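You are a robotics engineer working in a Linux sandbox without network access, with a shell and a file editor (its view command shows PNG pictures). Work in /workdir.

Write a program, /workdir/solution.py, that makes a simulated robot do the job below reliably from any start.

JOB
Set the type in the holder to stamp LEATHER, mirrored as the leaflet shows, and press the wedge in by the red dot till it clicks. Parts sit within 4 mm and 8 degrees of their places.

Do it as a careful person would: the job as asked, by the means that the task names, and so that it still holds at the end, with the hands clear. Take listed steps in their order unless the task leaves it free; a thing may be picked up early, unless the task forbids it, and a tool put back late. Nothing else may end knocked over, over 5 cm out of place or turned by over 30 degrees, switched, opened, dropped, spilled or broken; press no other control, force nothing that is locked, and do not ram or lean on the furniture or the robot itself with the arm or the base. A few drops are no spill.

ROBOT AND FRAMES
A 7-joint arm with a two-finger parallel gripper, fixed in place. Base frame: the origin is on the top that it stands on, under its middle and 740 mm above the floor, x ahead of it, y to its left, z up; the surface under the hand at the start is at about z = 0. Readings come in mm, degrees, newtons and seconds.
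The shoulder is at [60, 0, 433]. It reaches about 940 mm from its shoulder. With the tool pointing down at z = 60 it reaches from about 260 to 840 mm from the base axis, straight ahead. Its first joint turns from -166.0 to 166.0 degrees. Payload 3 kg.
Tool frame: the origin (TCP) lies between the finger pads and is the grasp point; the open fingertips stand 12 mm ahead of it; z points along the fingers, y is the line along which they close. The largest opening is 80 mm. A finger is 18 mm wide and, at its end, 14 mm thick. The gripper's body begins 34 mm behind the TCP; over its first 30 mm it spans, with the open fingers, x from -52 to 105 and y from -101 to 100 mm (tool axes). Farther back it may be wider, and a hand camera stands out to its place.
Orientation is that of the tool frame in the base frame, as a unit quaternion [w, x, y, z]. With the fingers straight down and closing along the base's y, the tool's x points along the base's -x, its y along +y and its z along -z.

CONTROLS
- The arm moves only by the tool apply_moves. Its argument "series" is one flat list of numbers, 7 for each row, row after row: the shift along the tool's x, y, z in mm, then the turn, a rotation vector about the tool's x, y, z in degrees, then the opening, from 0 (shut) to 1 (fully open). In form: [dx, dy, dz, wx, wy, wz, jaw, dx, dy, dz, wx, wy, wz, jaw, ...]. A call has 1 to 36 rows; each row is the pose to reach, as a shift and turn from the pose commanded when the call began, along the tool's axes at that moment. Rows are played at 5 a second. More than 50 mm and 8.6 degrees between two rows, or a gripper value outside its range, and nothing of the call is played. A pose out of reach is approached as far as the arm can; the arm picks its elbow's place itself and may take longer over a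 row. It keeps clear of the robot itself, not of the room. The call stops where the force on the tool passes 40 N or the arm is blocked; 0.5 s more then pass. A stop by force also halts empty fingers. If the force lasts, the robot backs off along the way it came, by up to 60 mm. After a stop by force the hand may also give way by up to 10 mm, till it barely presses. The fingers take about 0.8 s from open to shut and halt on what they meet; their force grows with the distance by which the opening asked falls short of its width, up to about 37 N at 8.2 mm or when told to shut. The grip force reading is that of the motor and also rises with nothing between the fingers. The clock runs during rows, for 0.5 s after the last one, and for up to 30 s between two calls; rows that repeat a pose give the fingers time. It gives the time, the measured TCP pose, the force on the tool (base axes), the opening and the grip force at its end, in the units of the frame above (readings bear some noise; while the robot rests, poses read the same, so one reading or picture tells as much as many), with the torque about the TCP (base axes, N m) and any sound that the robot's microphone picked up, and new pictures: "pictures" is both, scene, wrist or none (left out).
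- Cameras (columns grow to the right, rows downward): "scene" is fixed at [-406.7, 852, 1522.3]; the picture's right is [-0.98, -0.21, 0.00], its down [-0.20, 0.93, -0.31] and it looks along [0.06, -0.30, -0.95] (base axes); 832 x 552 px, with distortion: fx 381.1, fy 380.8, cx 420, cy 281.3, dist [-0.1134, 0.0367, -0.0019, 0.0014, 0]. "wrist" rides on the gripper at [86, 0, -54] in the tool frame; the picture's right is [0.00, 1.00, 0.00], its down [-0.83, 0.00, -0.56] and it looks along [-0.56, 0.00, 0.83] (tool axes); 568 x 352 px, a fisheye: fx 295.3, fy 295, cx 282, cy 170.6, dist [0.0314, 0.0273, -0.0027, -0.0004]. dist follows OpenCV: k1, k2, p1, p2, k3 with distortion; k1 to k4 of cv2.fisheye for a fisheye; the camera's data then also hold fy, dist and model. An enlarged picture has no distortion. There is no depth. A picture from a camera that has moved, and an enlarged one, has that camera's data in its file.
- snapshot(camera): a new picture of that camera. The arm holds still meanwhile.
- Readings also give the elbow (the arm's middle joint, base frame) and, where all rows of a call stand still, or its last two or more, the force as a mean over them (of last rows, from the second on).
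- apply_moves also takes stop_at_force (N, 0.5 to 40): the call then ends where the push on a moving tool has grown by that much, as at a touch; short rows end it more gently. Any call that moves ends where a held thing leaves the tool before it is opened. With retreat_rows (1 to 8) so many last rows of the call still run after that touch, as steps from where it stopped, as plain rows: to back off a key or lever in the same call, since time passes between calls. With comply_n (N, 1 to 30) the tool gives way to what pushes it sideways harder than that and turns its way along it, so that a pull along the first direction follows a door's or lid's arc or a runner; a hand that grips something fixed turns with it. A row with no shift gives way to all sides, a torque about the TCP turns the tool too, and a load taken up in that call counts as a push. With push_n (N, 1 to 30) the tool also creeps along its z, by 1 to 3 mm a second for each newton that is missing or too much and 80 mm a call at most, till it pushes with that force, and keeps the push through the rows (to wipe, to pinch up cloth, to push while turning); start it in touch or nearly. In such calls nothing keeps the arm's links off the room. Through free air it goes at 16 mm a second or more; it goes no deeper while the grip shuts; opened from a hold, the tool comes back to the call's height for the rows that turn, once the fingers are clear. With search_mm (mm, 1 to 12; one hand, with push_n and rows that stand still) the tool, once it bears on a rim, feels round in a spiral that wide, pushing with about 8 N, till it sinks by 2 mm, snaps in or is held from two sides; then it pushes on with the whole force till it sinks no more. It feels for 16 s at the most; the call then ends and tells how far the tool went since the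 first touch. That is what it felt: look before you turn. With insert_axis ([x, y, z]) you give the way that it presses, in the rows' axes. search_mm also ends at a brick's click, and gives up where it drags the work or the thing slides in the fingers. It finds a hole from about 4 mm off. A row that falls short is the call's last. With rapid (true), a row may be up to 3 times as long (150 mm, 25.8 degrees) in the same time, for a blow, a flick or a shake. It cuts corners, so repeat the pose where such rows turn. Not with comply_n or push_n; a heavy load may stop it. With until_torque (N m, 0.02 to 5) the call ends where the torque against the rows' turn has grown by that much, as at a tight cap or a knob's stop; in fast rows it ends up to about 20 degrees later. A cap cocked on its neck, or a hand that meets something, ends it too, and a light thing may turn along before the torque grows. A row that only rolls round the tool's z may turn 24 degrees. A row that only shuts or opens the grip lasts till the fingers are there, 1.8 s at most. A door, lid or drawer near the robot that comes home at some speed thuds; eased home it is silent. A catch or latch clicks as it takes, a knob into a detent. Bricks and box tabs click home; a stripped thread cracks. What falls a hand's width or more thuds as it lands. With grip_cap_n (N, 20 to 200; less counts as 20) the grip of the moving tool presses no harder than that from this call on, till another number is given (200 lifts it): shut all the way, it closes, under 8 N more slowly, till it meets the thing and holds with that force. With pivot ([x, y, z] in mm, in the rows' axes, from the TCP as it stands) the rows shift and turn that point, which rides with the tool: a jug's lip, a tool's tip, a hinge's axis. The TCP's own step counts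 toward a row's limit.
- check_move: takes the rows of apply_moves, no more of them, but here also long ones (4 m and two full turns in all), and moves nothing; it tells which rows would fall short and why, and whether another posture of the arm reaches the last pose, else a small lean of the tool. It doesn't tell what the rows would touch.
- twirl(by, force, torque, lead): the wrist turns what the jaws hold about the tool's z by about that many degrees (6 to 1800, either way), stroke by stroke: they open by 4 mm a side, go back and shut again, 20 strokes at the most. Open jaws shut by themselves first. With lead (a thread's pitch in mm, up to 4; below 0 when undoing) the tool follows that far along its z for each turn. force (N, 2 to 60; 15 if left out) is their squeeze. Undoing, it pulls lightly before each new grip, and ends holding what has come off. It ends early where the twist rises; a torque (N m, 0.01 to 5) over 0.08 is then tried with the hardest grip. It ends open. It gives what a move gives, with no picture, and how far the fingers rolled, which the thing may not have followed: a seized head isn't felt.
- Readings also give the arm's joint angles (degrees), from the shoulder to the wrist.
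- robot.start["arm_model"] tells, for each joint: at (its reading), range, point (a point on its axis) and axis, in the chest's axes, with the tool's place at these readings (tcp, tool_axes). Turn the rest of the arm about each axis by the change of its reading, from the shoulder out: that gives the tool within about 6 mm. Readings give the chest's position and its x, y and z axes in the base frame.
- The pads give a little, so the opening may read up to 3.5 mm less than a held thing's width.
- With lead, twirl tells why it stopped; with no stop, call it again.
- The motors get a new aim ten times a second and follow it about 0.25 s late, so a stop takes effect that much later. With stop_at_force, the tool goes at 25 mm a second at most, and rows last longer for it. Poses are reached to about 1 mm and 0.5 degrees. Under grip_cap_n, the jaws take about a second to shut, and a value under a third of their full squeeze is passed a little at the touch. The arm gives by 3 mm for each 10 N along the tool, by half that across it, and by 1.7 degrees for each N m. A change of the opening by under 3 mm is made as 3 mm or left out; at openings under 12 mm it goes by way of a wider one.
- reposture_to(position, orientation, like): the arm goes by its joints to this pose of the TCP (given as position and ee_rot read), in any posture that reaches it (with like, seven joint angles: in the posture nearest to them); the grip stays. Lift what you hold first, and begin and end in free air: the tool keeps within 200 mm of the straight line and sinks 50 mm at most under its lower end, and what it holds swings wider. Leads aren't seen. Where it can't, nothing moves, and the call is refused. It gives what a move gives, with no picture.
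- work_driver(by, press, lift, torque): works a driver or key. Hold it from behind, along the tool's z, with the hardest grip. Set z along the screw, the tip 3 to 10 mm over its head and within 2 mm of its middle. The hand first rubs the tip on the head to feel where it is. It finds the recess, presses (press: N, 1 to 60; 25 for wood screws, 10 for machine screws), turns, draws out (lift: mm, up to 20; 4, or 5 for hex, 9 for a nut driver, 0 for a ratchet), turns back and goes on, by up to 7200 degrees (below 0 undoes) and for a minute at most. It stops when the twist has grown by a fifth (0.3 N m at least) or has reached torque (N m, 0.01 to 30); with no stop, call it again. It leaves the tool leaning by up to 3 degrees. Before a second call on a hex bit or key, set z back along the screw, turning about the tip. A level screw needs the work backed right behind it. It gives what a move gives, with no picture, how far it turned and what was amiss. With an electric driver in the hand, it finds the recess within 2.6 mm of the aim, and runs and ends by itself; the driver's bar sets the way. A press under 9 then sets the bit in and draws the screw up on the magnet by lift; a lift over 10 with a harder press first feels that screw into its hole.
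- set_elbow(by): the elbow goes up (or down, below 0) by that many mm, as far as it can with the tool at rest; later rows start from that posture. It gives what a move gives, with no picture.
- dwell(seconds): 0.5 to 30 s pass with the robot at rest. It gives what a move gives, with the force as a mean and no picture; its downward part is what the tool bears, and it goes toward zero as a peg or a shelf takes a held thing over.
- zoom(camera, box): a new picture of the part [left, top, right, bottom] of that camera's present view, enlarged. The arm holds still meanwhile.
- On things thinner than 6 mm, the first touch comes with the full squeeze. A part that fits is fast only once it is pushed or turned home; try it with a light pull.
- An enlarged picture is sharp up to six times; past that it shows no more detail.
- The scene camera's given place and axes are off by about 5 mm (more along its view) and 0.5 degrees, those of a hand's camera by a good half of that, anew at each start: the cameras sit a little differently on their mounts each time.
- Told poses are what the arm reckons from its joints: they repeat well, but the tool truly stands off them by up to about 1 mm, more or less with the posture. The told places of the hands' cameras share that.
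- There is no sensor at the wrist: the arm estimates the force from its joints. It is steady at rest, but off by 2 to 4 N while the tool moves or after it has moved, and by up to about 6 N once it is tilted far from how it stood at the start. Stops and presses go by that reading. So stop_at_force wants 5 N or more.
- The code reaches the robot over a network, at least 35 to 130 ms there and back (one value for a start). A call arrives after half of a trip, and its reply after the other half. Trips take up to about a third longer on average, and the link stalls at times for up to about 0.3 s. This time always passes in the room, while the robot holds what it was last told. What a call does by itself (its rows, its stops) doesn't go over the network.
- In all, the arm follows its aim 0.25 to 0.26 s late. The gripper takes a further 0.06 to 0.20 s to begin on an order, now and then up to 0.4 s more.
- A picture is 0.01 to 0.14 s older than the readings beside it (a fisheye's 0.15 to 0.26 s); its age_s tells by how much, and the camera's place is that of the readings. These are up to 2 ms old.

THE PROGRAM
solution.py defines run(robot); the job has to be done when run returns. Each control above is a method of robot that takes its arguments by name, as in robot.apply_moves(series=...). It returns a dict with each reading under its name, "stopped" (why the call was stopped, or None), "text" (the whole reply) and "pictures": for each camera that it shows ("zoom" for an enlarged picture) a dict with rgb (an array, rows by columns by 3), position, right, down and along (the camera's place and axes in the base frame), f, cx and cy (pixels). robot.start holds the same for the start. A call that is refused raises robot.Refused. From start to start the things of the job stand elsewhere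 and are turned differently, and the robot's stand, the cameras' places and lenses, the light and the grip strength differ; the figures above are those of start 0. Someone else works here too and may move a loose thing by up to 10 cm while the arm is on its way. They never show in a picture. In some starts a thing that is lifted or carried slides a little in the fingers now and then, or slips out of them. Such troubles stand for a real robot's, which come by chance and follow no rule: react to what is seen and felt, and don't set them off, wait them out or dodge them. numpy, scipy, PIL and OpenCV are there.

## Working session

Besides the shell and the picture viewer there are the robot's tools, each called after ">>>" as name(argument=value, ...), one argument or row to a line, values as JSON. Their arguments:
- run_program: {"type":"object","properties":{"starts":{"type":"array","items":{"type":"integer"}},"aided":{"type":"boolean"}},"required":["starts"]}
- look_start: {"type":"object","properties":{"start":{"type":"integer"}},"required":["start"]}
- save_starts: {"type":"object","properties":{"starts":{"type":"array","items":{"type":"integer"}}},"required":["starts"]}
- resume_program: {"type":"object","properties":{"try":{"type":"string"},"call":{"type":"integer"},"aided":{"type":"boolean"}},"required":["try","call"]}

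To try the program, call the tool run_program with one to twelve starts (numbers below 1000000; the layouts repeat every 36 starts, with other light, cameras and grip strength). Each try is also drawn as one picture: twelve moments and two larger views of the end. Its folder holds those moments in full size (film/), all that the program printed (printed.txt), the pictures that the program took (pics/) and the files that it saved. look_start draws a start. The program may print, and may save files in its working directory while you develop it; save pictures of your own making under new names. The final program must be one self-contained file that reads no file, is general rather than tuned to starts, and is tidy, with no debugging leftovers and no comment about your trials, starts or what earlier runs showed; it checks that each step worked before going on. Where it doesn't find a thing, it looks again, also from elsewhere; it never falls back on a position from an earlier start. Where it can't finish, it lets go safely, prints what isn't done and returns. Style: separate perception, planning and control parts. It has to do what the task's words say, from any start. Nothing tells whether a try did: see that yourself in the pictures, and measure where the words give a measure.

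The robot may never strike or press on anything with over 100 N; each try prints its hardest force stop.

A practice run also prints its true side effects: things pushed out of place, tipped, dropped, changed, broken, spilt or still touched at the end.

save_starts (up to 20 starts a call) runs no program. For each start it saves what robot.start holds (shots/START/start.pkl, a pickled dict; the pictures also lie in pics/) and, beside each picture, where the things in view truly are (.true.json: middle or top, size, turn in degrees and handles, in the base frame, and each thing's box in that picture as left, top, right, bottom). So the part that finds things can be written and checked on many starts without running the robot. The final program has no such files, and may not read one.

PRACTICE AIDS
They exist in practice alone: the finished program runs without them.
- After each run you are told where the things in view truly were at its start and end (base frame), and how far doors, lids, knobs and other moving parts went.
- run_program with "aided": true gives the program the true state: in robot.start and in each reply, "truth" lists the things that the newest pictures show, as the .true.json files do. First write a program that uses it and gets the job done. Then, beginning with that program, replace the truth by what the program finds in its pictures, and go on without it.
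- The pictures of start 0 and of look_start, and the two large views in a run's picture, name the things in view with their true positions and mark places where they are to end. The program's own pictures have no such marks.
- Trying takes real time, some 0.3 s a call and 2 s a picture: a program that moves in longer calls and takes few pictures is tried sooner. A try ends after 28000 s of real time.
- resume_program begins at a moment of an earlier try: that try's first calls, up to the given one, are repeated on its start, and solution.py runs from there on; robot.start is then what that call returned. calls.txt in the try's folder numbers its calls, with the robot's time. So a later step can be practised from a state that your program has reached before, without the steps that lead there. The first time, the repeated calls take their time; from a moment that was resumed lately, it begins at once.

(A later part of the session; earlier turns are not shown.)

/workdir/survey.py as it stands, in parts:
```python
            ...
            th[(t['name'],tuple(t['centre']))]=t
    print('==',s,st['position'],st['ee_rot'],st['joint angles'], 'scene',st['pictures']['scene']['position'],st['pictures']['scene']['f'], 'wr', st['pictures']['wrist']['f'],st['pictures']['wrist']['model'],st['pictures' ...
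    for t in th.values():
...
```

>>> run_program(
  starts=[0],
  aided=true,
)

```text
start 0: the program ran to its end; ended at 4 s after 9 calls; force stops 0; side effects: none; picture: runs/004_start0/film.png
truly, at the start (base frame, mm): letter l type middle [279.0, 298.0, 12.0], turned 44.0 degrees; letter e type middle [190.0, 269.0, 12.0], turned -145.0 degrees; letter a type middle [296.0, -210.0, 12.0], turned -144.0 degrees; letter t type middle [236.0, 170.0, 12.0], turned -124.0 degrees; letter h type middle [225.0, -362.0, 12.0], turned -167.0 degrees; letter e type middle [364.0, -142.0, 12.0], turned 171.0 degrees; letter r type middle [130.0, 343.0, 12.0], turned 13.0 degrees; locking wedge middle [246.0, -265.0, 8.0], turned 30.0 degrees; letter p type middle [295.0, -155.0, 12.0], turned -85.0 degrees; stamp leaflet middle [481.0, 102.0, 133.0], turned -95.0 degrees; letter k type middle [225.0, -225.0, 12.0], turned -96.0 degrees
truly, at the end (base frame, mm): letter l type middle [279.0, 298.0, 12.0], turned 44.0 degrees; letter e type middle [190.0, 269.0, 12.0], turned -145.0 degrees; letter a type middle [296.0, -210.0, 12.0], turned -144.0 degrees; letter t type middle [236.0, 170.0, 12.0], turned -124.0 degrees; letter h type middle [225.0, -362.0, 12.0], turned -167.0 degrees; letter e type middle [364.0, -142.0, 12.0], turned 171.0 degrees; letter r type middle [130.0, 343.0, 12.0], turned 13.0 degrees; locking wedge middle [246.0, -265.0, 8.0], turned 30.0 degrees; stamp leaflet middle [481.0, 102.0, 133.0], turned -95.0 degrees; letter f type middle [225.0, 275.0, 12.0], turned -93.0 degrees
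t: 1.7
position: [329.9, -149.9, 400.5]
ee_rot: [0.0, 0.001, 1.0, 0.0]
ft_force: [0.4, 1.7, 0.1]
moment: [-0.15, 0.0, -0.12]
gripper_width: 79.9
grip_force: 0.0
joint angles: [-0.4, -48.0, -27.8, 161.0, -22.5, 65.2, -9.9]
elbow: [-126.0, -37.1, 699.0]
chest position: [-0.1, -0.1, 432.8]
chest axes: [[1.0, 0.0, 0.0], [0.0, 1.0, 0.0], [0.0, 0.0, 1.0]]
t: 3.3
position: [309.5, 100.1, 400.2]
ee_rot: [0.002, 0.0, 1.0, -0.001]
ft_force: [-0.2, 0.8, 0.8]
moment: [-0.1, -0.23, 0.04]
gripper_width: 79.9
grip_force: 0.0
joint angles: [20.5, -53.3, 1.5, 167.3, 1.1, 65.7, 20.9]
elbow: [-131.9, -69.0, 688.0]
chest position: [-0.0, -0.1, 432.8]
chest axes: [[1.0, 0.0001, 0.0], [-0.0001, 1.0, 0.0], [0.0, 0.0, 1.0]]
taken
1.43 times; it has an f, cx and cy of its own
{'position': array([223.9, 100.5, 454.7]), 'right': array([-2.4e-03,  1.0e+00,  1.0e-04]), 'down': array([0.8263, 0.002 , 0.5633]), 'along': array([ 0.5633,  0.0013, -0.8263]), 'f': 422.5, 'cx': 277.5, 'cy': 341.1, 'age_s': 0.22, 'rgb': (568, 568, 3)}
{'position': array([223.9, 100.4, 454.8]), 'right': array([-2.5e-03,  1.0e+00,  8.0e-04]), 'down': array([0.8264, 0.0017, 0.5632]), 'along': array([ 0.5632,  0.002 , -0.8264]), 'f': 1050.7, 'cx': 537.3, 'cy': 625.1, 'age_s': 0.207, 'rgb': (568, 568, 3)}
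{'position': array([223.7, 100.4, 454.7]), 'right': array([-0.0027,  1.    ,  0.0011]), 'down': array([0.8265, 0.0016, 0.5629]), 'along': array([ 0.5629,  0.0024, -0.8265]), 'f': 1041.2, 'cx': 7.3, 'cy': 623.8, 'age_s': 0.206, 'rgb': (568, 568, 3)}
{'position': array([223.7, 100.3, 454.7]), 'right': array([-0.0027,  1.    ,  0.0012]), 'down': array([0.8265, 0.0016, 0.5629]), 'along': array([ 0.5629,  0.0025, -0.8265]), 'f': 1116.2, 'cx': 537.4, 'cy': 265.6, 'age_s': 0.206, 'rgb': (568, 568, 3)}
{'position': array([223.8, 100.3, 454.7]), 'right': array([-0.0027,  1.    ,  0.0013]), 'down': array([0.8265, 0.0015, 0.5628]), 'along': array([ 0.5628,  0.0026, -0.8265]), 'f': 1107.4, 'cx': 7.2, 'cy': 265.8, 'age_s': 0.216, 'rgb': (568, 568, 3)}
3.06 times; it has an f, cx and cy of its own
```

```bash
cd /workdir; ls -R runs/004_start0; cat runs/004_start0/calls.txt
```

```text
runs/004_start0:
calls.txt
film
film.png
pics
printed.txt
solution.py

runs/004_start0/film:
00_0s.png
01_0s.png
02_0s.png
03_0s.png
04_0s.png
05_0s.png
06_4s.png
07_4s.png
08_4s.png
09_4s.png
10_4s.png
11_4s.png

runs/004_start0/pics:
000_scene.json
000_scene.png
000_wrist.json
000_wrist.png
003_wrist.json
003_wrist.png
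004_zoom.json
004_zoom.png
005_zoom.json
005_zoom.png
006_zoom.json
006_zoom.png
007_zoom.json
007_zoom.png
008_zoom.json
008_zoom.png
009_zoom.json
009_zoom.png
1 1.7 s reposture_to
2 3.3 s reposture_to
3 3.4 s snapshot
4 3.5 s zoom
5 3.6 s zoom
6 3.7 s zoom
7 3.8 s zoom
8 3.9 s zoom
9 4.0 s zoom
```

View /workdir/runs/004_start0/film.png

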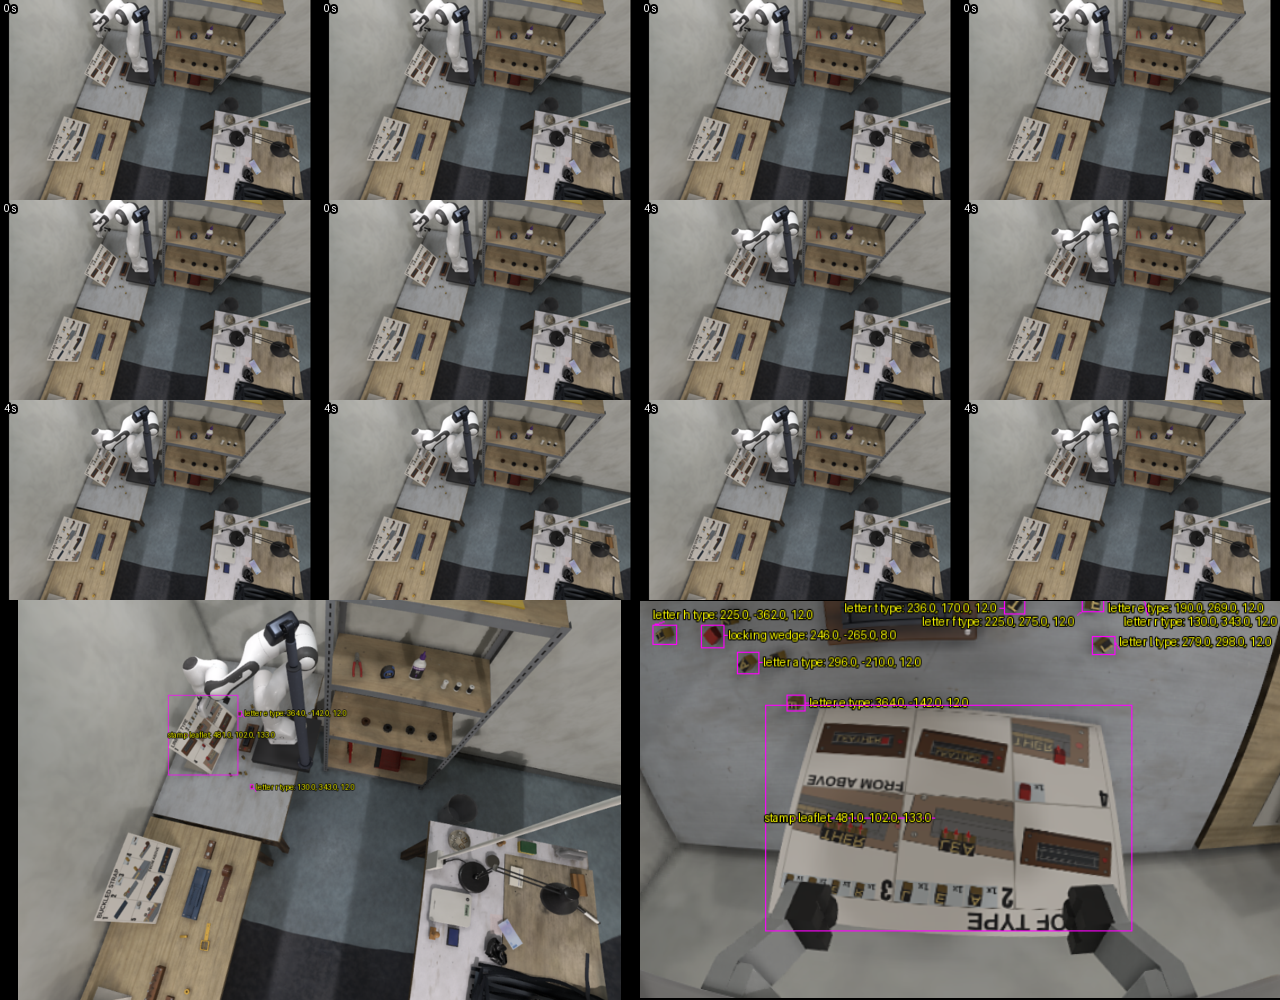

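```bash
cd /workdir; cat > solution.py <<'E'
import numpy as np, pickle
from scipy.spatial.transform import Rotation as Rot
def quat(R):
    q=Rot.from_matrix(R).as_quat(); return [q[3],q[0],q[1],q[2]]
def down(yaw):
    return Rot.from_euler('z',yaw,degrees=True).as_matrix()@np.diag([-1.,1,-1])
def run(robot):
    r=robot.reposture_to(position=[330,-150,400],orientation=quat(down(0)))
    r=robot.reposture_to(position=[310,100,400],orientation=quat(down(0)))
    for b in ([325,175,425,275],[225,175,335,285],[120,165,235,280],[320,95,420,195],[230,85,335,190],[140,85,245,190],[120,200,420,320]):
        r=robot.zoom(camera='wrist',box=b)
    r=robot.reposture_to(position=[290,50,200],orientation=quat(down(0)@Rot.from_euler('y',34,degrees=True).as_matrix()))
    print(r['text'])
    r=robot.snapshot(camera='wrist')
    r=robot.zoom(camera='wrist',box=[120,20,450,350])
E
```

```text
(no output)
```

>>> run_program(
  starts=[0],
  aided=true,
)

```text
start 0: the program ran to its end; ended at 6 s after 12 calls; force stops 0; side effects: none; picture: runs/005_start0/film.png
truly, at the start (base frame, mm): letter l type middle [279.0, 298.0, 12.0], turned 44.0 degrees; letter e type middle [190.0, 269.0, 12.0], turned -145.0 degrees; letter a type middle [296.0, -210.0, 12.0], turned -144.0 degrees; letter t type middle [236.0, 170.0, 12.0], turned -124.0 degrees; letter h type middle [225.0, -362.0, 12.0], turned -167.0 degrees; letter e type middle [364.0, -142.0, 12.0], turned 171.0 degrees; letter r type middle [130.0, 343.0, 12.0], turned 13.0 degrees; locking wedge middle [246.0, -265.0, 8.0], turned 30.0 degrees; letter p type middle [295.0, -155.0, 12.0], turned -85.0 degrees; stamp leaflet middle [481.0, 102.0, 133.0], turned -95.0 degrees; letter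 k type middle [225.0, -225.0, 12.0], turned -96.0 degrees
truly, at the end (base frame, mm): letter l type middle [279.0, 298.0, 12.0], turned 44.0 degrees; letter e type middle [190.0, 269.0, 12.0], turned -145.0 degrees; letter a type middle [296.0, -210.0, 12.0], turned -144.0 degrees; letter t type middle [236.0, 170.0, 12.0], turned -124.0 degrees; letter h type middle [225.0, -362.0, 12.0], turned -167.0 degrees; letter e type middle [364.0, -142.0, 12.0], turned 171.0 degrees; letter r type middle [130.0, 343.0, 12.0], turned 13.0 degrees; locking wedge middle [246.0, -265.0, 8.0], turned 30.0 degrees; stamp leaflet middle [481.0, 102.0, 133.0], turned -95.0 degrees; letter p type middle [295.0, -155.0, 12.0], turned -85.0 degrees; letter f type middle [225.0, 275.0, 12.0], turned -93.0 degrees; letter k type middle [225.0, -225.0, 12.0], turned -96.0 degrees
t: 6.2
position: [290.0, 50.6, 199.9]
ee_rot: [-0.294, 0.003, 0.956, 0.001]
ft_force: [0.0, 1.1, 1.0]
moment: [-0.2, -0.17, 0.2]
gripper_width: 79.9
grip_force: 0.2
joint angles: [7.8, -2.7, 1.4, 162.6, 6.6, 54.2, 3.9]
elbow: [126.9, 10.9, 753.1]
chest position: [-0.0, -0.1, 432.8]
chest axes: [[1.0, 0.0, 0.0], [0.0, 1.0, 0.0], [0.0, 0.0, 1.0]]
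```

```bash
cd /workdir; ls runs/005_start0/pics; python3 -c "
import cv2,numpy as np
ims=[cv2.rotate(cv2.imread(f'runs/005_start0/pics/{i:03d}_zoom.png'),cv2.ROTATE_180) for i in range(3,9)]
print([i.shape for i in ims])
cv2.imwrite('pics/leaflet.png',np.vstack([np.hstack(ims[:3]),np.hstack(ims[3:])]))
"
```

```text
000_scene.json
000_scene.png
000_wrist.json
000_wrist.png
003_zoom.json
003_zoom.png
004_zoom.json
004_zoom.png
005_zoom.json
005_zoom.png
006_zoom.json
006_zoom.png
007_zoom.json
007_zoom.png
008_zoom.json
008_zoom.png
009_zoom.json
009_zoom.png
012_wrist.json
012_wrist.png
013_zoom.json
013_zoom.png
[(568, 568, 3), (568, 568, 3), (568, 568, 3), (568, 568, 3), (568, 568, 3), (568, 568, 3)]
```

View /workdir/pics/leaflet.png

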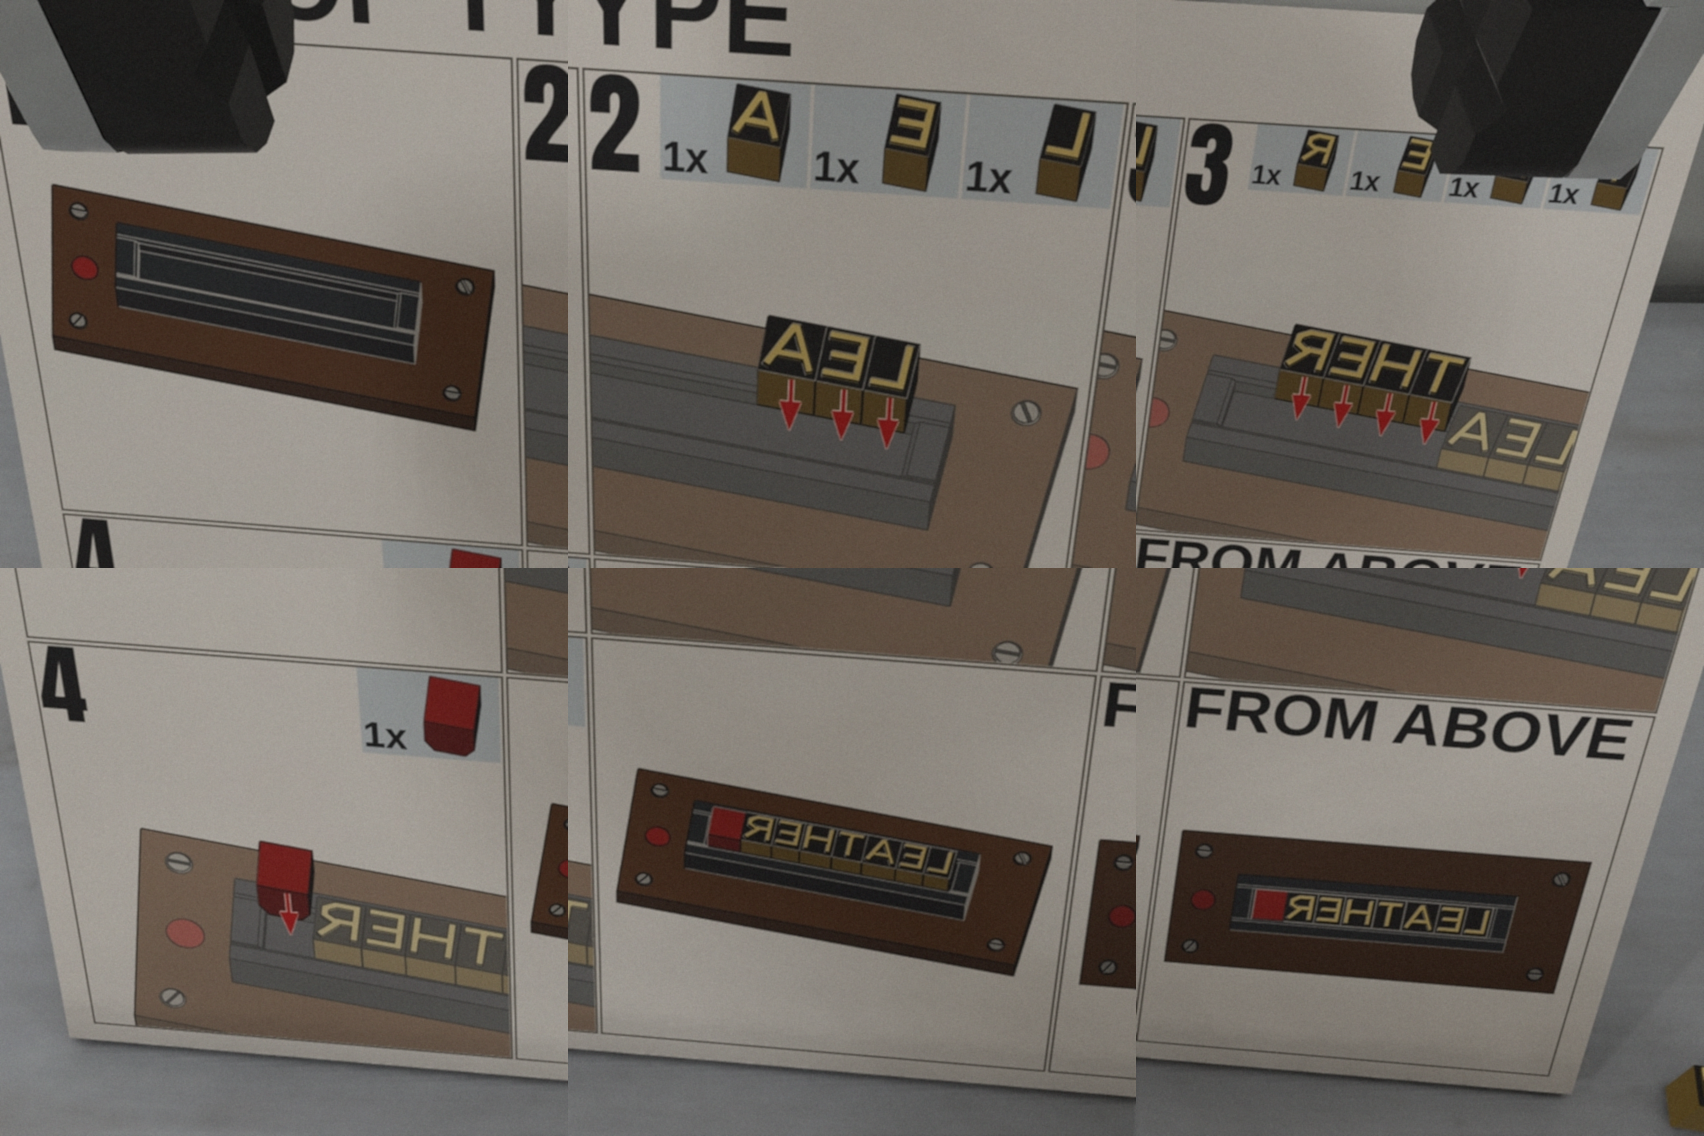

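View /workdir/runs/005_start0/pics/011_wrist.png

```text
The path /workdir/runs/005_start0/pics/011_wrist.png does not exist. Please provide a valid path.
```

View /workdir/runs/005_start0/pics/012_zoom.png

```text
The path /workdir/runs/005_start0/pics/012_zoom.png does not exist. Please provide a valid path.
```

View /workdir/runs/005_start0/pics/012_wrist.png

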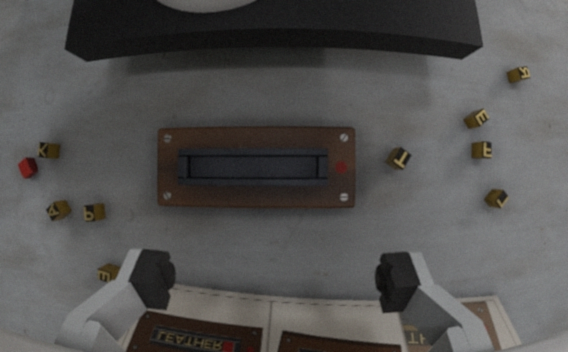

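View /workdir/runs/005_start0/pics/013_zoom.png

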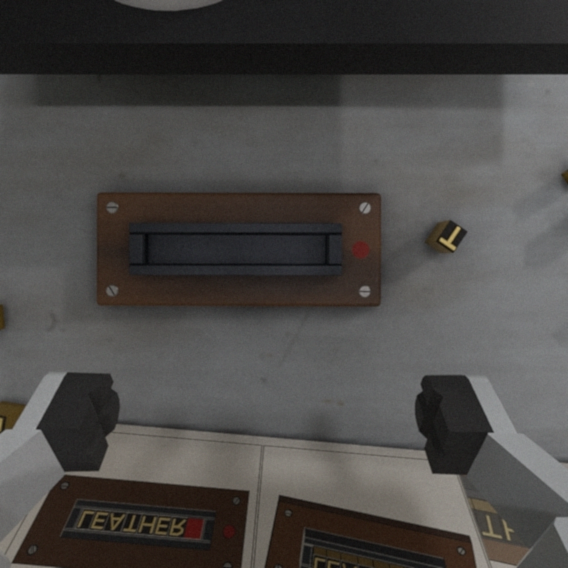

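```bash
cd /workdir; cat runs/005_start0/calls.txt; python3 -c "
import cv2,numpy as np
for k in range(3):
    ims=[cv2.resize(cv2.imread(f'shots/{s}/pics/000_scene.png'),(624,414),interpolation=cv2.INTER_AREA) for s in range(12*k,12*k+12)]
    for i,im in enumerate(ims): cv2.putText(im,str(12*k+i),(5,30),0,1,(0,255,255),2)
    cv2.imwrite(f'pics/scenes{k}.png',np.vstack([np.hstack(ims[i:i+3]) for i in range(0,12,3)]))
"
```

```text
1 1.7 s reposture_to
2 3.3 s reposture_to
3 3.4 s zoom
4 3.5 s zoom
5 3.6 s zoom
6 3.7 s zoom
7 3.8 s zoom
8 3.9 s zoom
9 4.0 s zoom
10 6.2 s reposture_to
11 6.3 s snapshot
12 6.5 s zoom
```

View /workdir/pics/scenes0.png

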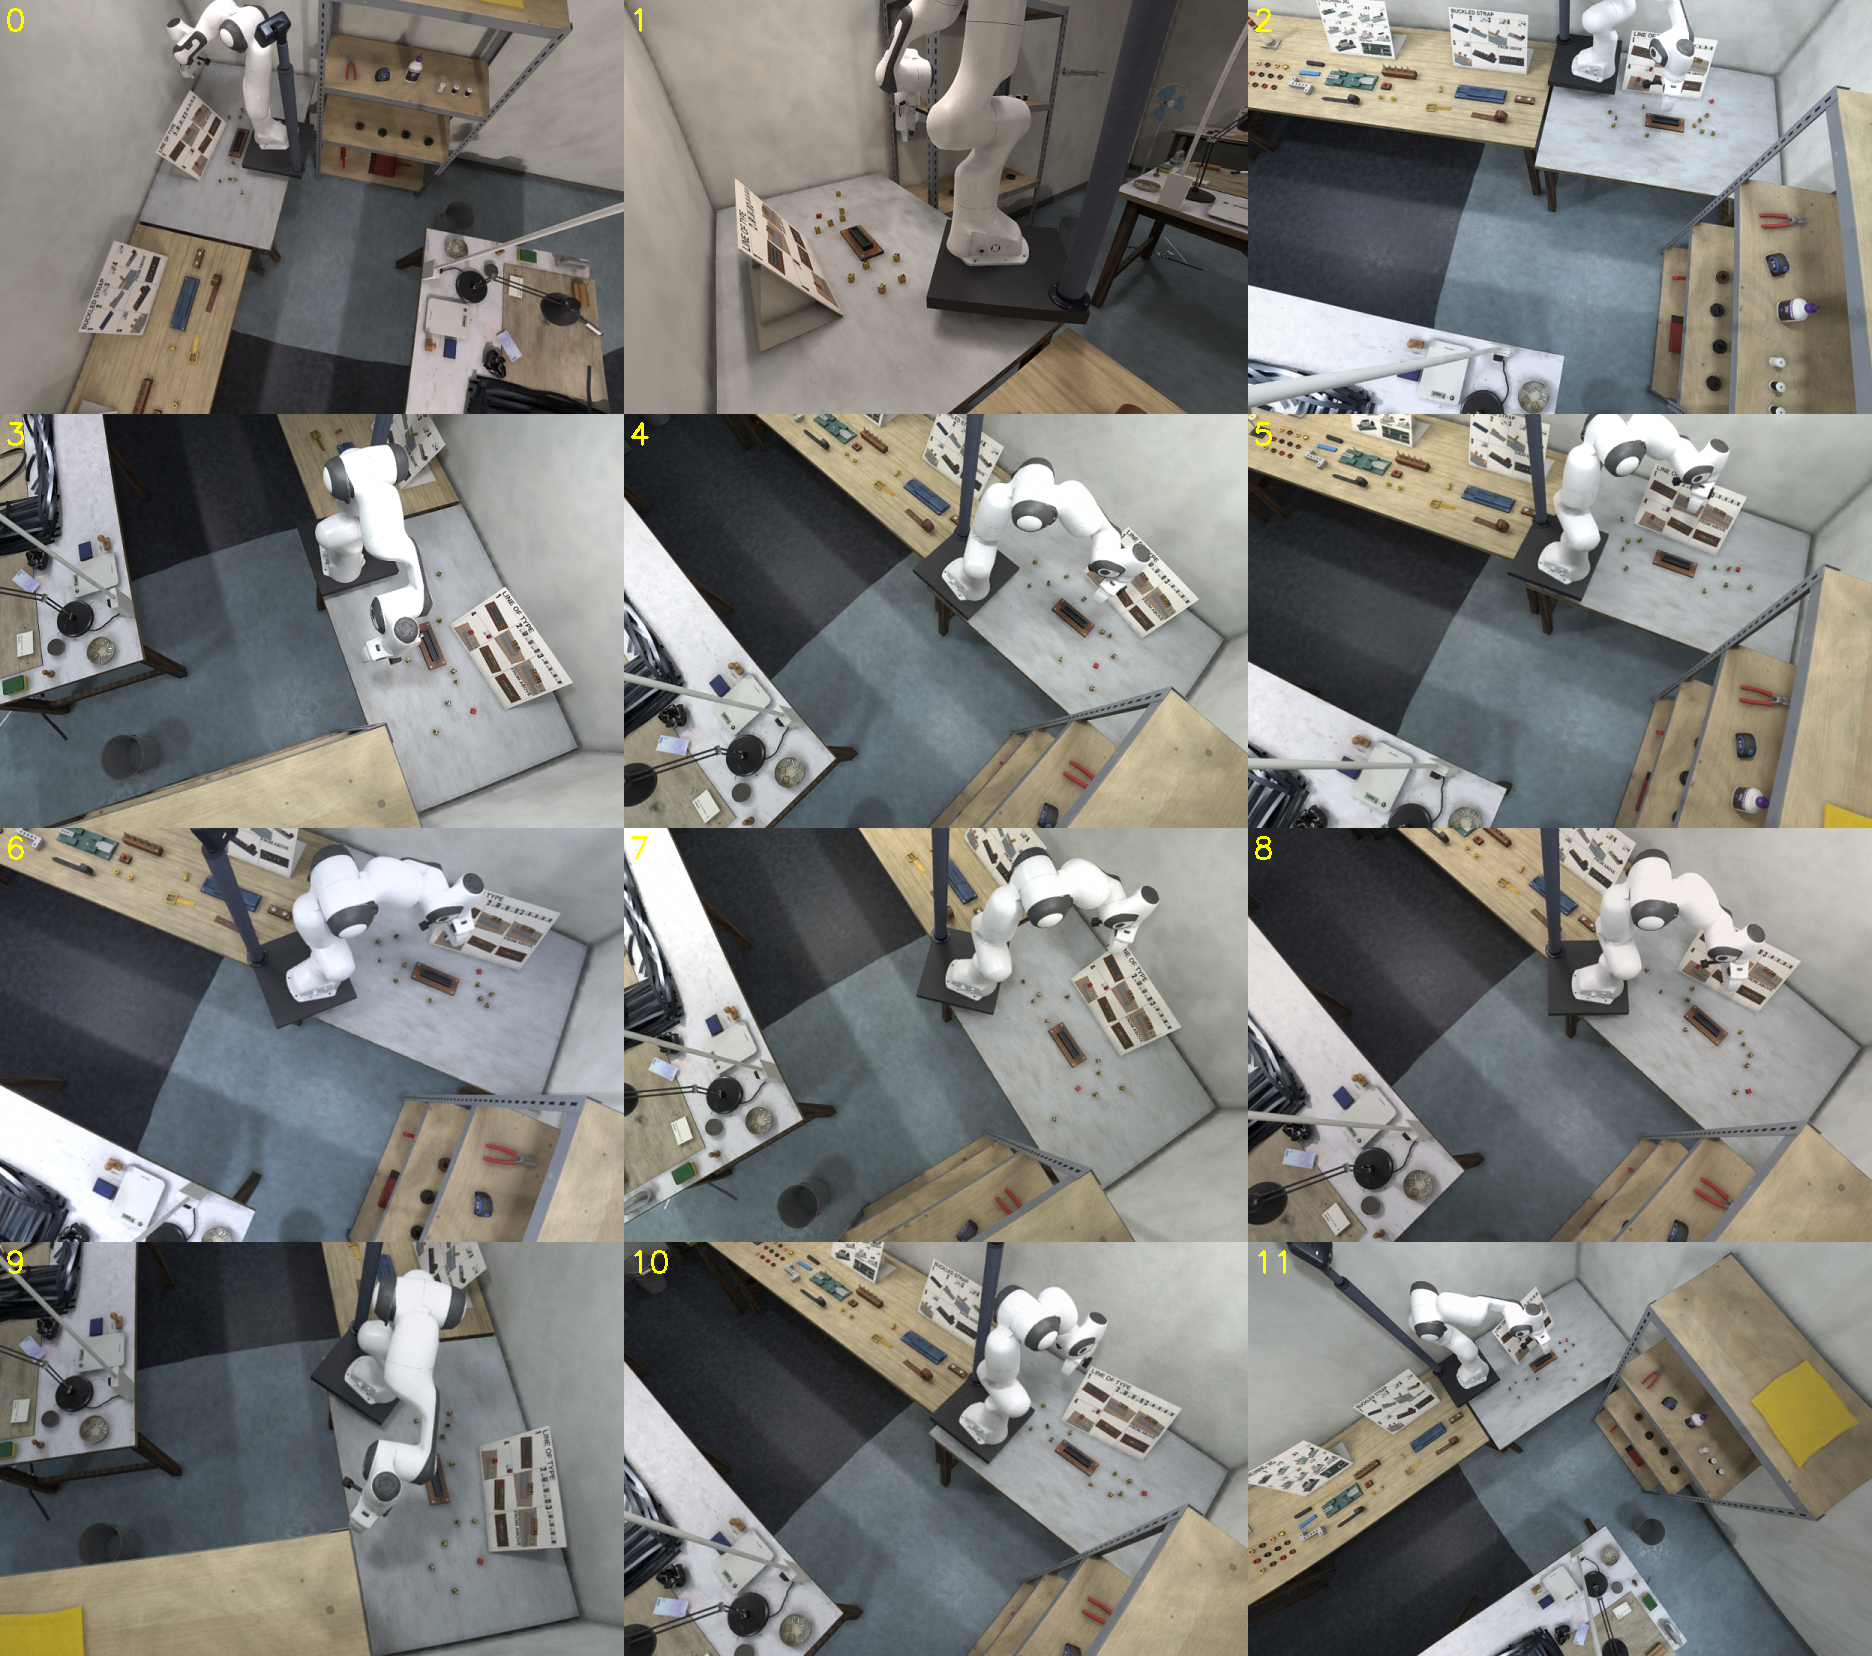

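```bash
cd /workdir; python3 -c "
import cv2,numpy as np
ims=[cv2.resize(cv2.imread(f'shots/{s}/pics/000_wrist.png'),(340,211),interpolation=cv2.INTER_AREA) for s in range(36)]
for i,im in enumerate(ims): cv2.putText(im,str(i),(5,30),0,1,(0,255,255),2)
cv2.imwrite(f'pics/wrists.png',np.vstack([np.hstack(ims[i:i+6]) for i in range(0,36,6)]))
"
```

```text
(no output)
```

View /workdir/pics/wrists.png

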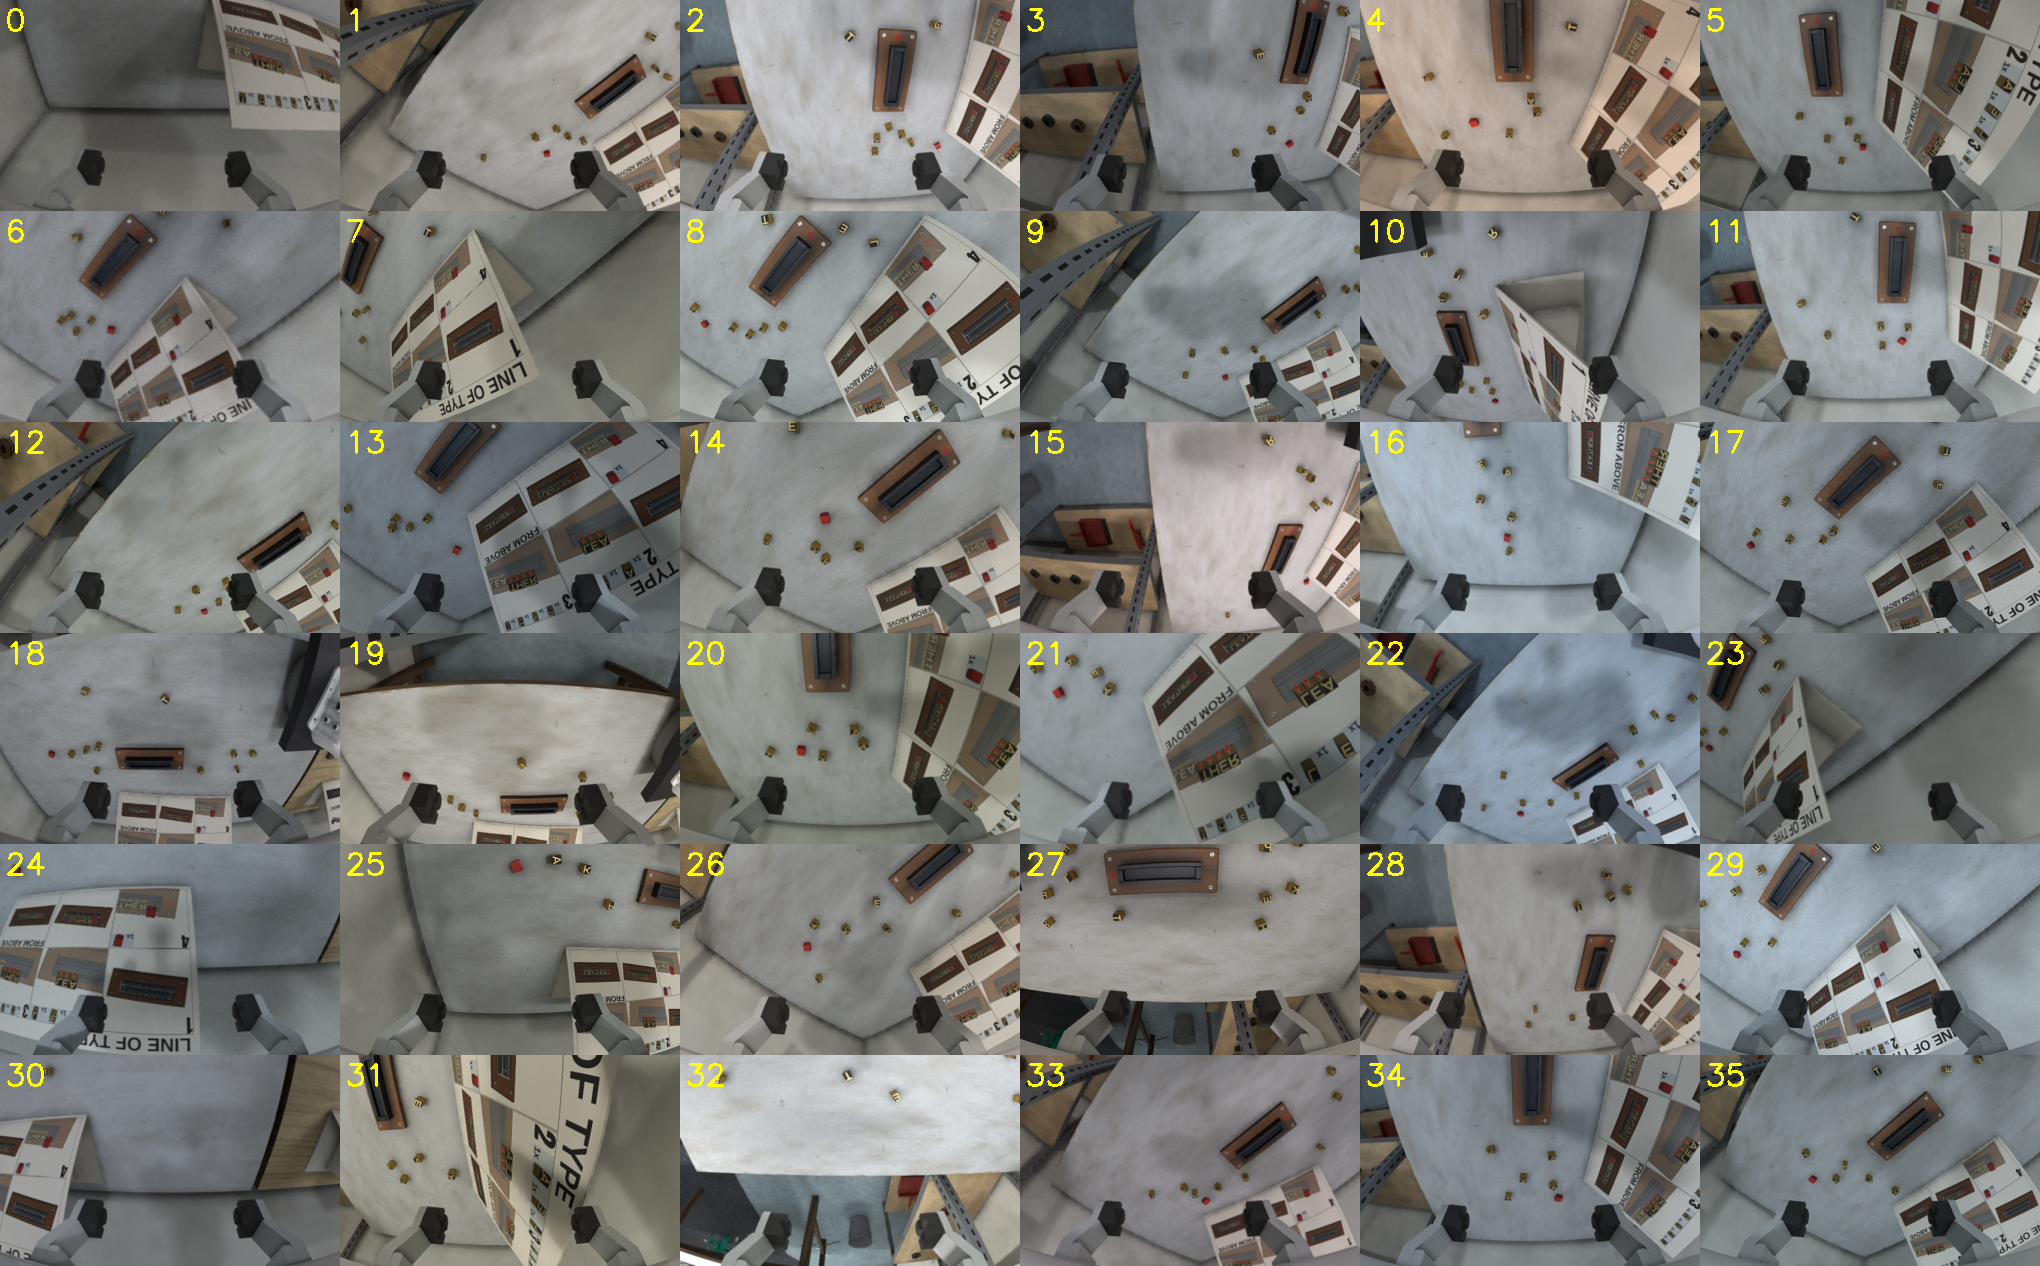

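```bash
cd /workdir; grep wedge survey.txt | awk '{print $3,$4,$5,$9,$10}' | tr '\n' ';'; echo; grep -E 'letter' survey.txt | awk '{print $11}' | sort | uniq -c
mkdir -p dev; cat > dev/lib.py <<'E'
import numpy as np, pickle, cv2
from scipy.spatial.transform import Rotation as Rot
def quat(R):
    q=Rot.from_matrix(R).as_quat(); return [q[3],q[0],q[1],q[2]]
def mat(q): return Rot.from_quat([q[1],q[2],q[3],q[0]]).as_matrix()
def rx(a): return Rot.from_euler('x',a,degrees=True).as_matrix()
def ry(a): return Rot.from_euler('y',a,degrees=True).as_matrix()
def rz(a): return Rot.from_euler('z',a,degrees=True).as_matrix()
def down(yaw,tilt=0): return rz(yaw)@np.diag([-1.,1,-1])@ry(tilt)
CAM=np.array([86.,0,-54]); ALONG=np.array([-0.5605,0,0.8282])
def project(pic,P):
    P=np.atleast_2d(P)-pic['position']
    c=np.c_[P@pic['right'],P@pic['down'],P@pic['along']]
    x=c[:,:2]/c[:,2:]
    m=pic.get('model')
    if m=='fisheye':
        r=np.hypot(c[:,0],c[:,1])+1e-12; th=np.arctan2(r,c[:,2]); k=pic['dist']
        x=c[:,:2]*(th*(1+k[0]*th**2+k[1]*th**4+k[2]*th**6+k[3]*th**8)/r)[:,None]
    elif m=='radial':
        k1,k2,p1,p2,k3=pic['dist']; r2=(x**2).sum(1); a,b=x.T
        s=1+k1*r2+k2*r2**2+k3*r2**3
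        x=np.c_[a*s+2*p1*a*b+p2*(r2+2*a*a),b*s+p1*(r2+2*b*b)+2*p2*a*b]
    return x*[pic['f'],pic.get('fy',pic['f'])]+[pic['cx'],pic['cy']]
class Arm:
    def __init__(s,robot):
        s.r=robot; s.last=robot.start; s.p=np.array(robot.start['position']); s.R=mat(robot.start['ee_rot']); s.jaw=1.0
        s.wr=robot.start['pictures'].get('wrist'); s.sc=robot.start['pictures'].get('scene'); s.log=[]
    def go(s,p,R,jaw=None,step=40,turn=8,**kw):
        p=np.array(p,float); jaw=s.jaw if jaw is None else jaw
        d=s.R.T@(p-s.p); w=Rot.from_matrix(s.R.T@R).as_rotvec(degrees=True)
        n=int(max(1,np.ceil(np.linalg.norm(d)/step),np.ceil(np.linalg.norm(w)/turn)))
        rows=[[*(d*i/n),*(w*i/n),jaw] for i in range(1,n+1)]
        rows+= [rows[-1]]*kw.pop('hold',0)
        r=s.r.apply_moves(series=[float(x) for row in rows for x in row],**kw)
        s.p,s.R,s.jaw,s.last=p,R,jaw,r
        if r['stopped']:
            s.p=np.array(r['position']); s.R=mat(r['ee_rot']); print('STOP',r['text'])
        return r
    def rep(s,p,R,**kw):
        r=s.r.reposture_to(position=[float(x) for x in p],orientation=[float(x) for x in quat(R)],**kw)
        s.p,s.R,s.last=np.array(p,float),R,r
        return r
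    def camnow(s):
        R=mat(s.last['ee_rot']); p=np.array(s.last['position'])
        c=dict(s.wr); c.update(position=p+R@CAM,right=R[:,1],along=R@ALONG,down=R@np.array([-ALONG[2],0,ALONG[0]])); return c
    def zoom(s,P,half=48,tag='',cam='wrist'):
        c=s.camnow() if cam=='wrist' else s.sc
        u,v=project(c,P)[0]; H,W=c['rgb'].shape[:2]
        u=np.clip(u,half,W-half); v=np.clip(v,half,H-half)
        r=s.r.zoom(camera=cam,box=[int(u-half),int(v-half),int(u+half),int(v+half)])
        z=r['pictures']['zoom']; s.log.append(dict(tag=tag,pic=z,pos=s.last['position'],rot=s.last['ee_rot'],j=s.last['joint angles'],w=s.last['gripper_width']))
        return z
    def look(s,P,yaw,tilt,dist):
        R=down(yaw,tilt); return np.array(P)-R@(CAM+ALONG*dist),R
    def save(s): pickle.dump(s.log,open('log.pkl','wb'))
E
cat > dev/e1.py <<'E'
def run(robot):
    a=Arm(robot)
    a.go([400,-200,200],down(0))
    a.zoom([400,-200,230],70,'grip',cam='scene')
    a.go([400,-200,200],down(-80))
    a.zoom([400,-200,230],70,'grip',cam='scene')
    a.go([400,-200,200],down(-60),jaw=0.25,hold=4)
    a.zoom([400,-200,230],70,'grip',cam='scene')
    a.zoom([400,-200,200],60,'grip')
    H=np.array([470,-105,15])
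    a.go([400,-200,200],down(0),jaw=1)
    for yaw,tilt,d in((40,30,260),(40,0,260),(40,-20,260),(-50,30,260),(-50,0,260)):
        r=a.go(*a.look(H,yaw,tilt,d)); print(r['position'],a.p,r['joint angles'])
        a.zoom(H,120,'holder')
    W=np.array([680,-236,8])
    for yaw,tilt,d in((-73,0,200),(-73,30,200),(17,0,200),(-28,0,200)):
        r=a.go(*a.look(W,yaw,tilt,d)); print(r['position'],a.p,r['joint angles'])
        a.zoom(W,48,'wedge')
    a.save()
E
cat dev/lib.py dev/e1.py > solution.py
```

```text
[246.0, -265.0, 8.0] 30.0 90;[680.0, -236.0, 8.0] -73.0 90;[667.0, -19.0, 8.0] -145.0 90;[791.0, 315.0, 8.0] 143.0 90;[691.0, 135.0, 8.0] 105.0 90;[763.0, 332.0, 8.0] 84.0 90;[705.0, -203.0, 8.0] -108.0 90;[592.0, -345.0, 8.0] -126.0 90;[666.0, -466.0, 8.0] -77.0 90;[751.0, -330.0, 8.0] -73.0 90;[759.0, 252.0, 8.0] -57.0 90;[710.0, -116.0, 8.0] -119.0 90;[813.0, -307.0, 8.0] -152.0 90;[565.0, -407.0, 8.0] 146.0 90;[596.0, -325.0, 8.0] 11.0 90;[642.0, 28.0, 8.0] 119.0 90;[697.0, 232.0, 8.0] -12.0 90;[705.0, -507.0, 8.0] 17.0 90;[232.0, -810.0, 8.0] -117.0 90;[134.0, -792.0, 8.0] -118.0 90;[714.0, -224.0, 8.0] -6.0 90;[524.0, -525.0, 8.0] 19.0 90;[754.0, -365.0, 8.0] -59.0 90;[671.0, -300.0, 8.0] 79.0 90;[340.0, -621.0, 8.0] 147.0 90;[229.0, -456.0, 8.0] 23.0 90;[584.0, -313.0, 8.0] 2.0 90;[49.0, 664.0, 8.0] -65.0 90;[819.0, -75.0, 8.0] -32.0 90;[718.0, -411.0, 8.0] -108.0 90;[175.0, -752.0, 8.0] -172.0 90;[171.0, 625.0, 8.0] -104.0 90;[734.0, -286.0, 8.0] 139.0 90;[808.0, 329.0, 8.0] 76.0 90;[679.0, -430.0, 8.0] -133.0 90;
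    318 0
```

>>> run_program(
  starts=[1],
  aided=true,
)

```text
start 1: the program ran to its end; ended at 27 s after 26 calls; force stops 0; side effects: none; picture: runs/006_start1/film.png
truly, at the start (base frame, mm): letter l type middle [371.0, 31.0, 12.0], turned 150.0 degrees; letter e type middle [391.0, 93.0, 12.0], turned -172.0 degrees; letter a type middle [623.0, -127.0, 12.0], turned 130.0 degrees; letter t type middle [290.0, -21.0, 12.0], turned -12.0 degrees; letter h type middle [697.0, -440.0, 12.0], turned -80.0 degrees; letter e type middle [570.0, -225.0, 12.0], turned -31.0 degrees; letter r type middle [290.0, 119.0, 12.0], turned -13.0 degrees; locking wedge middle [680.0, -236.0, 8.0], turned -73.0 degrees; letter k type middle [601.0, -283.0, 12.0], turned -51.0 degrees; letter p type middle [601.0, -184.0, 12.0], turned -40.0 degrees
truly, at the end (base frame, mm): letter l type middle [371.0, 31.0, 12.0], turned 150.0 degrees; letter e type middle [391.0, 93.0, 12.0], turned -172.0 degrees; letter a type middle [623.0, -127.0, 12.0], turned 130.0 degrees; letter t type middle [290.0, -21.0, 12.0], turned -12.0 degrees; letter h type middle [697.0, -440.0, 12.0], turned -80.0 degrees; letter e type middle [570.0, -225.0, 12.0], turned -31.0 degrees; letter r type middle [290.0, 119.0, 12.0], turned -13.0 degrees; locking wedge middle [680.0, -236.0, 8.0], turned -73.0 degrees; letter p type middle [601.0, -184.0, 12.0], turned -40.0 degrees; letter k type middle [601.0, -283.0, 12.0], turned -51.0 degrees; stamp leaflet middle [570.0, 136.0, 133.0], turned -46.0 degrees
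[491.9, -86.5, 185.1] [492.16802592 -86.39881762 184.58261044] [-21.5, 20.3, 16.6, 132.0, -32.5, 56.0, -19.7]
[424.1, -143.7, 176.3] [ 424.24416541 -143.39370393  176.332     ] [-43.7, 8.8, 19.5, 157.1, -10.7, 14.8, -54.3]
[384.6, -176.3, 146.0] [ 384.73417154 -176.54652521  146.17362674] [-91.2, 24.0, 54.8, 161.4, 22.6, 0.5, -101.9]
[488.5, -126.9, 184.4] [ 488.60118238 -127.16802592  184.58261044] [-31.5, 22.2, 10.2, 128.0, 12.2, 57.3, 19.8]
[431.1, -58.9, 177.2] [431.60629607 -59.24416541 176.332     ] [-17.8, 6.5, 7.8, 160.0, -4.3, 13.3, 44.1]
[672.2, -211.2, 119.1] [ 672.36909851 -211.04044587  119.64      ] [-20.2, 44.3, 1.1, 102.2, -1.1, 33.6, 54.6]
[690.1, -266.7, 118.6] [ 689.71163401 -267.76532353  117.73307608] [-35.3, 63.9, 11.0, 64.3, 10.9, 74.5, 39.7]
[655.1, -243.4, 119.9] [ 655.04044587 -243.63090149  119.64      ] [-38.6, 45.3, 16.8, 103.1, -21.1, 34.5, -26.2]
[656.7, -224.0, 119.3] [ 656.95506783 -223.74679221  119.64      ] [-29.6, 43.5, 9.1, 104.7, -11.2, 32.7, 14.8]
```

```bash
cd /workdir; ls runs/006_start1; cat > dev/mont.py <<'E'
import pickle,sys,cv2,numpy as np
def mont(ims,cols,size=568):
    ims=[cv2.resize(i,(size,int(size*i.shape[0]/i.shape[1])),interpolation=cv2.INTER_AREA) for i in ims]
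    h=max(i.shape[0] for i in ims)
    ims=[np.pad(i,((0,h-i.shape[0]),(0,0),(0,0))) for i in ims]
    while len(ims)%cols: ims.append(ims[0]*0)
    return np.vstack([np.hstack(ims[i:i+cols]) for i in range(0,len(ims),cols)])
if __name__=='__main__':
    L=pickle.load(open(sys.argv[1]+'/log.pkl','rb'))
    tags=sys.argv[2].split(',')
    ims=[l['pic']['rgb'][:,:,::-1] for l in L if l['tag'] in tags]
    cv2.imwrite('pics/m.png',mont(ims,int(sys.argv[3]),int(sys.argv[4]) if len(sys.argv)>4 else 568))
E
python3 dev/mont.py runs/006_start1 grip,wedge 4 500; cp pics/m.png pics/m1.png;  python3 dev/mont.py runs/006_start1 holder 3
```

```text
calls.txt
film
film.png
log.pkl
pics
printed.txt
solution.py
```

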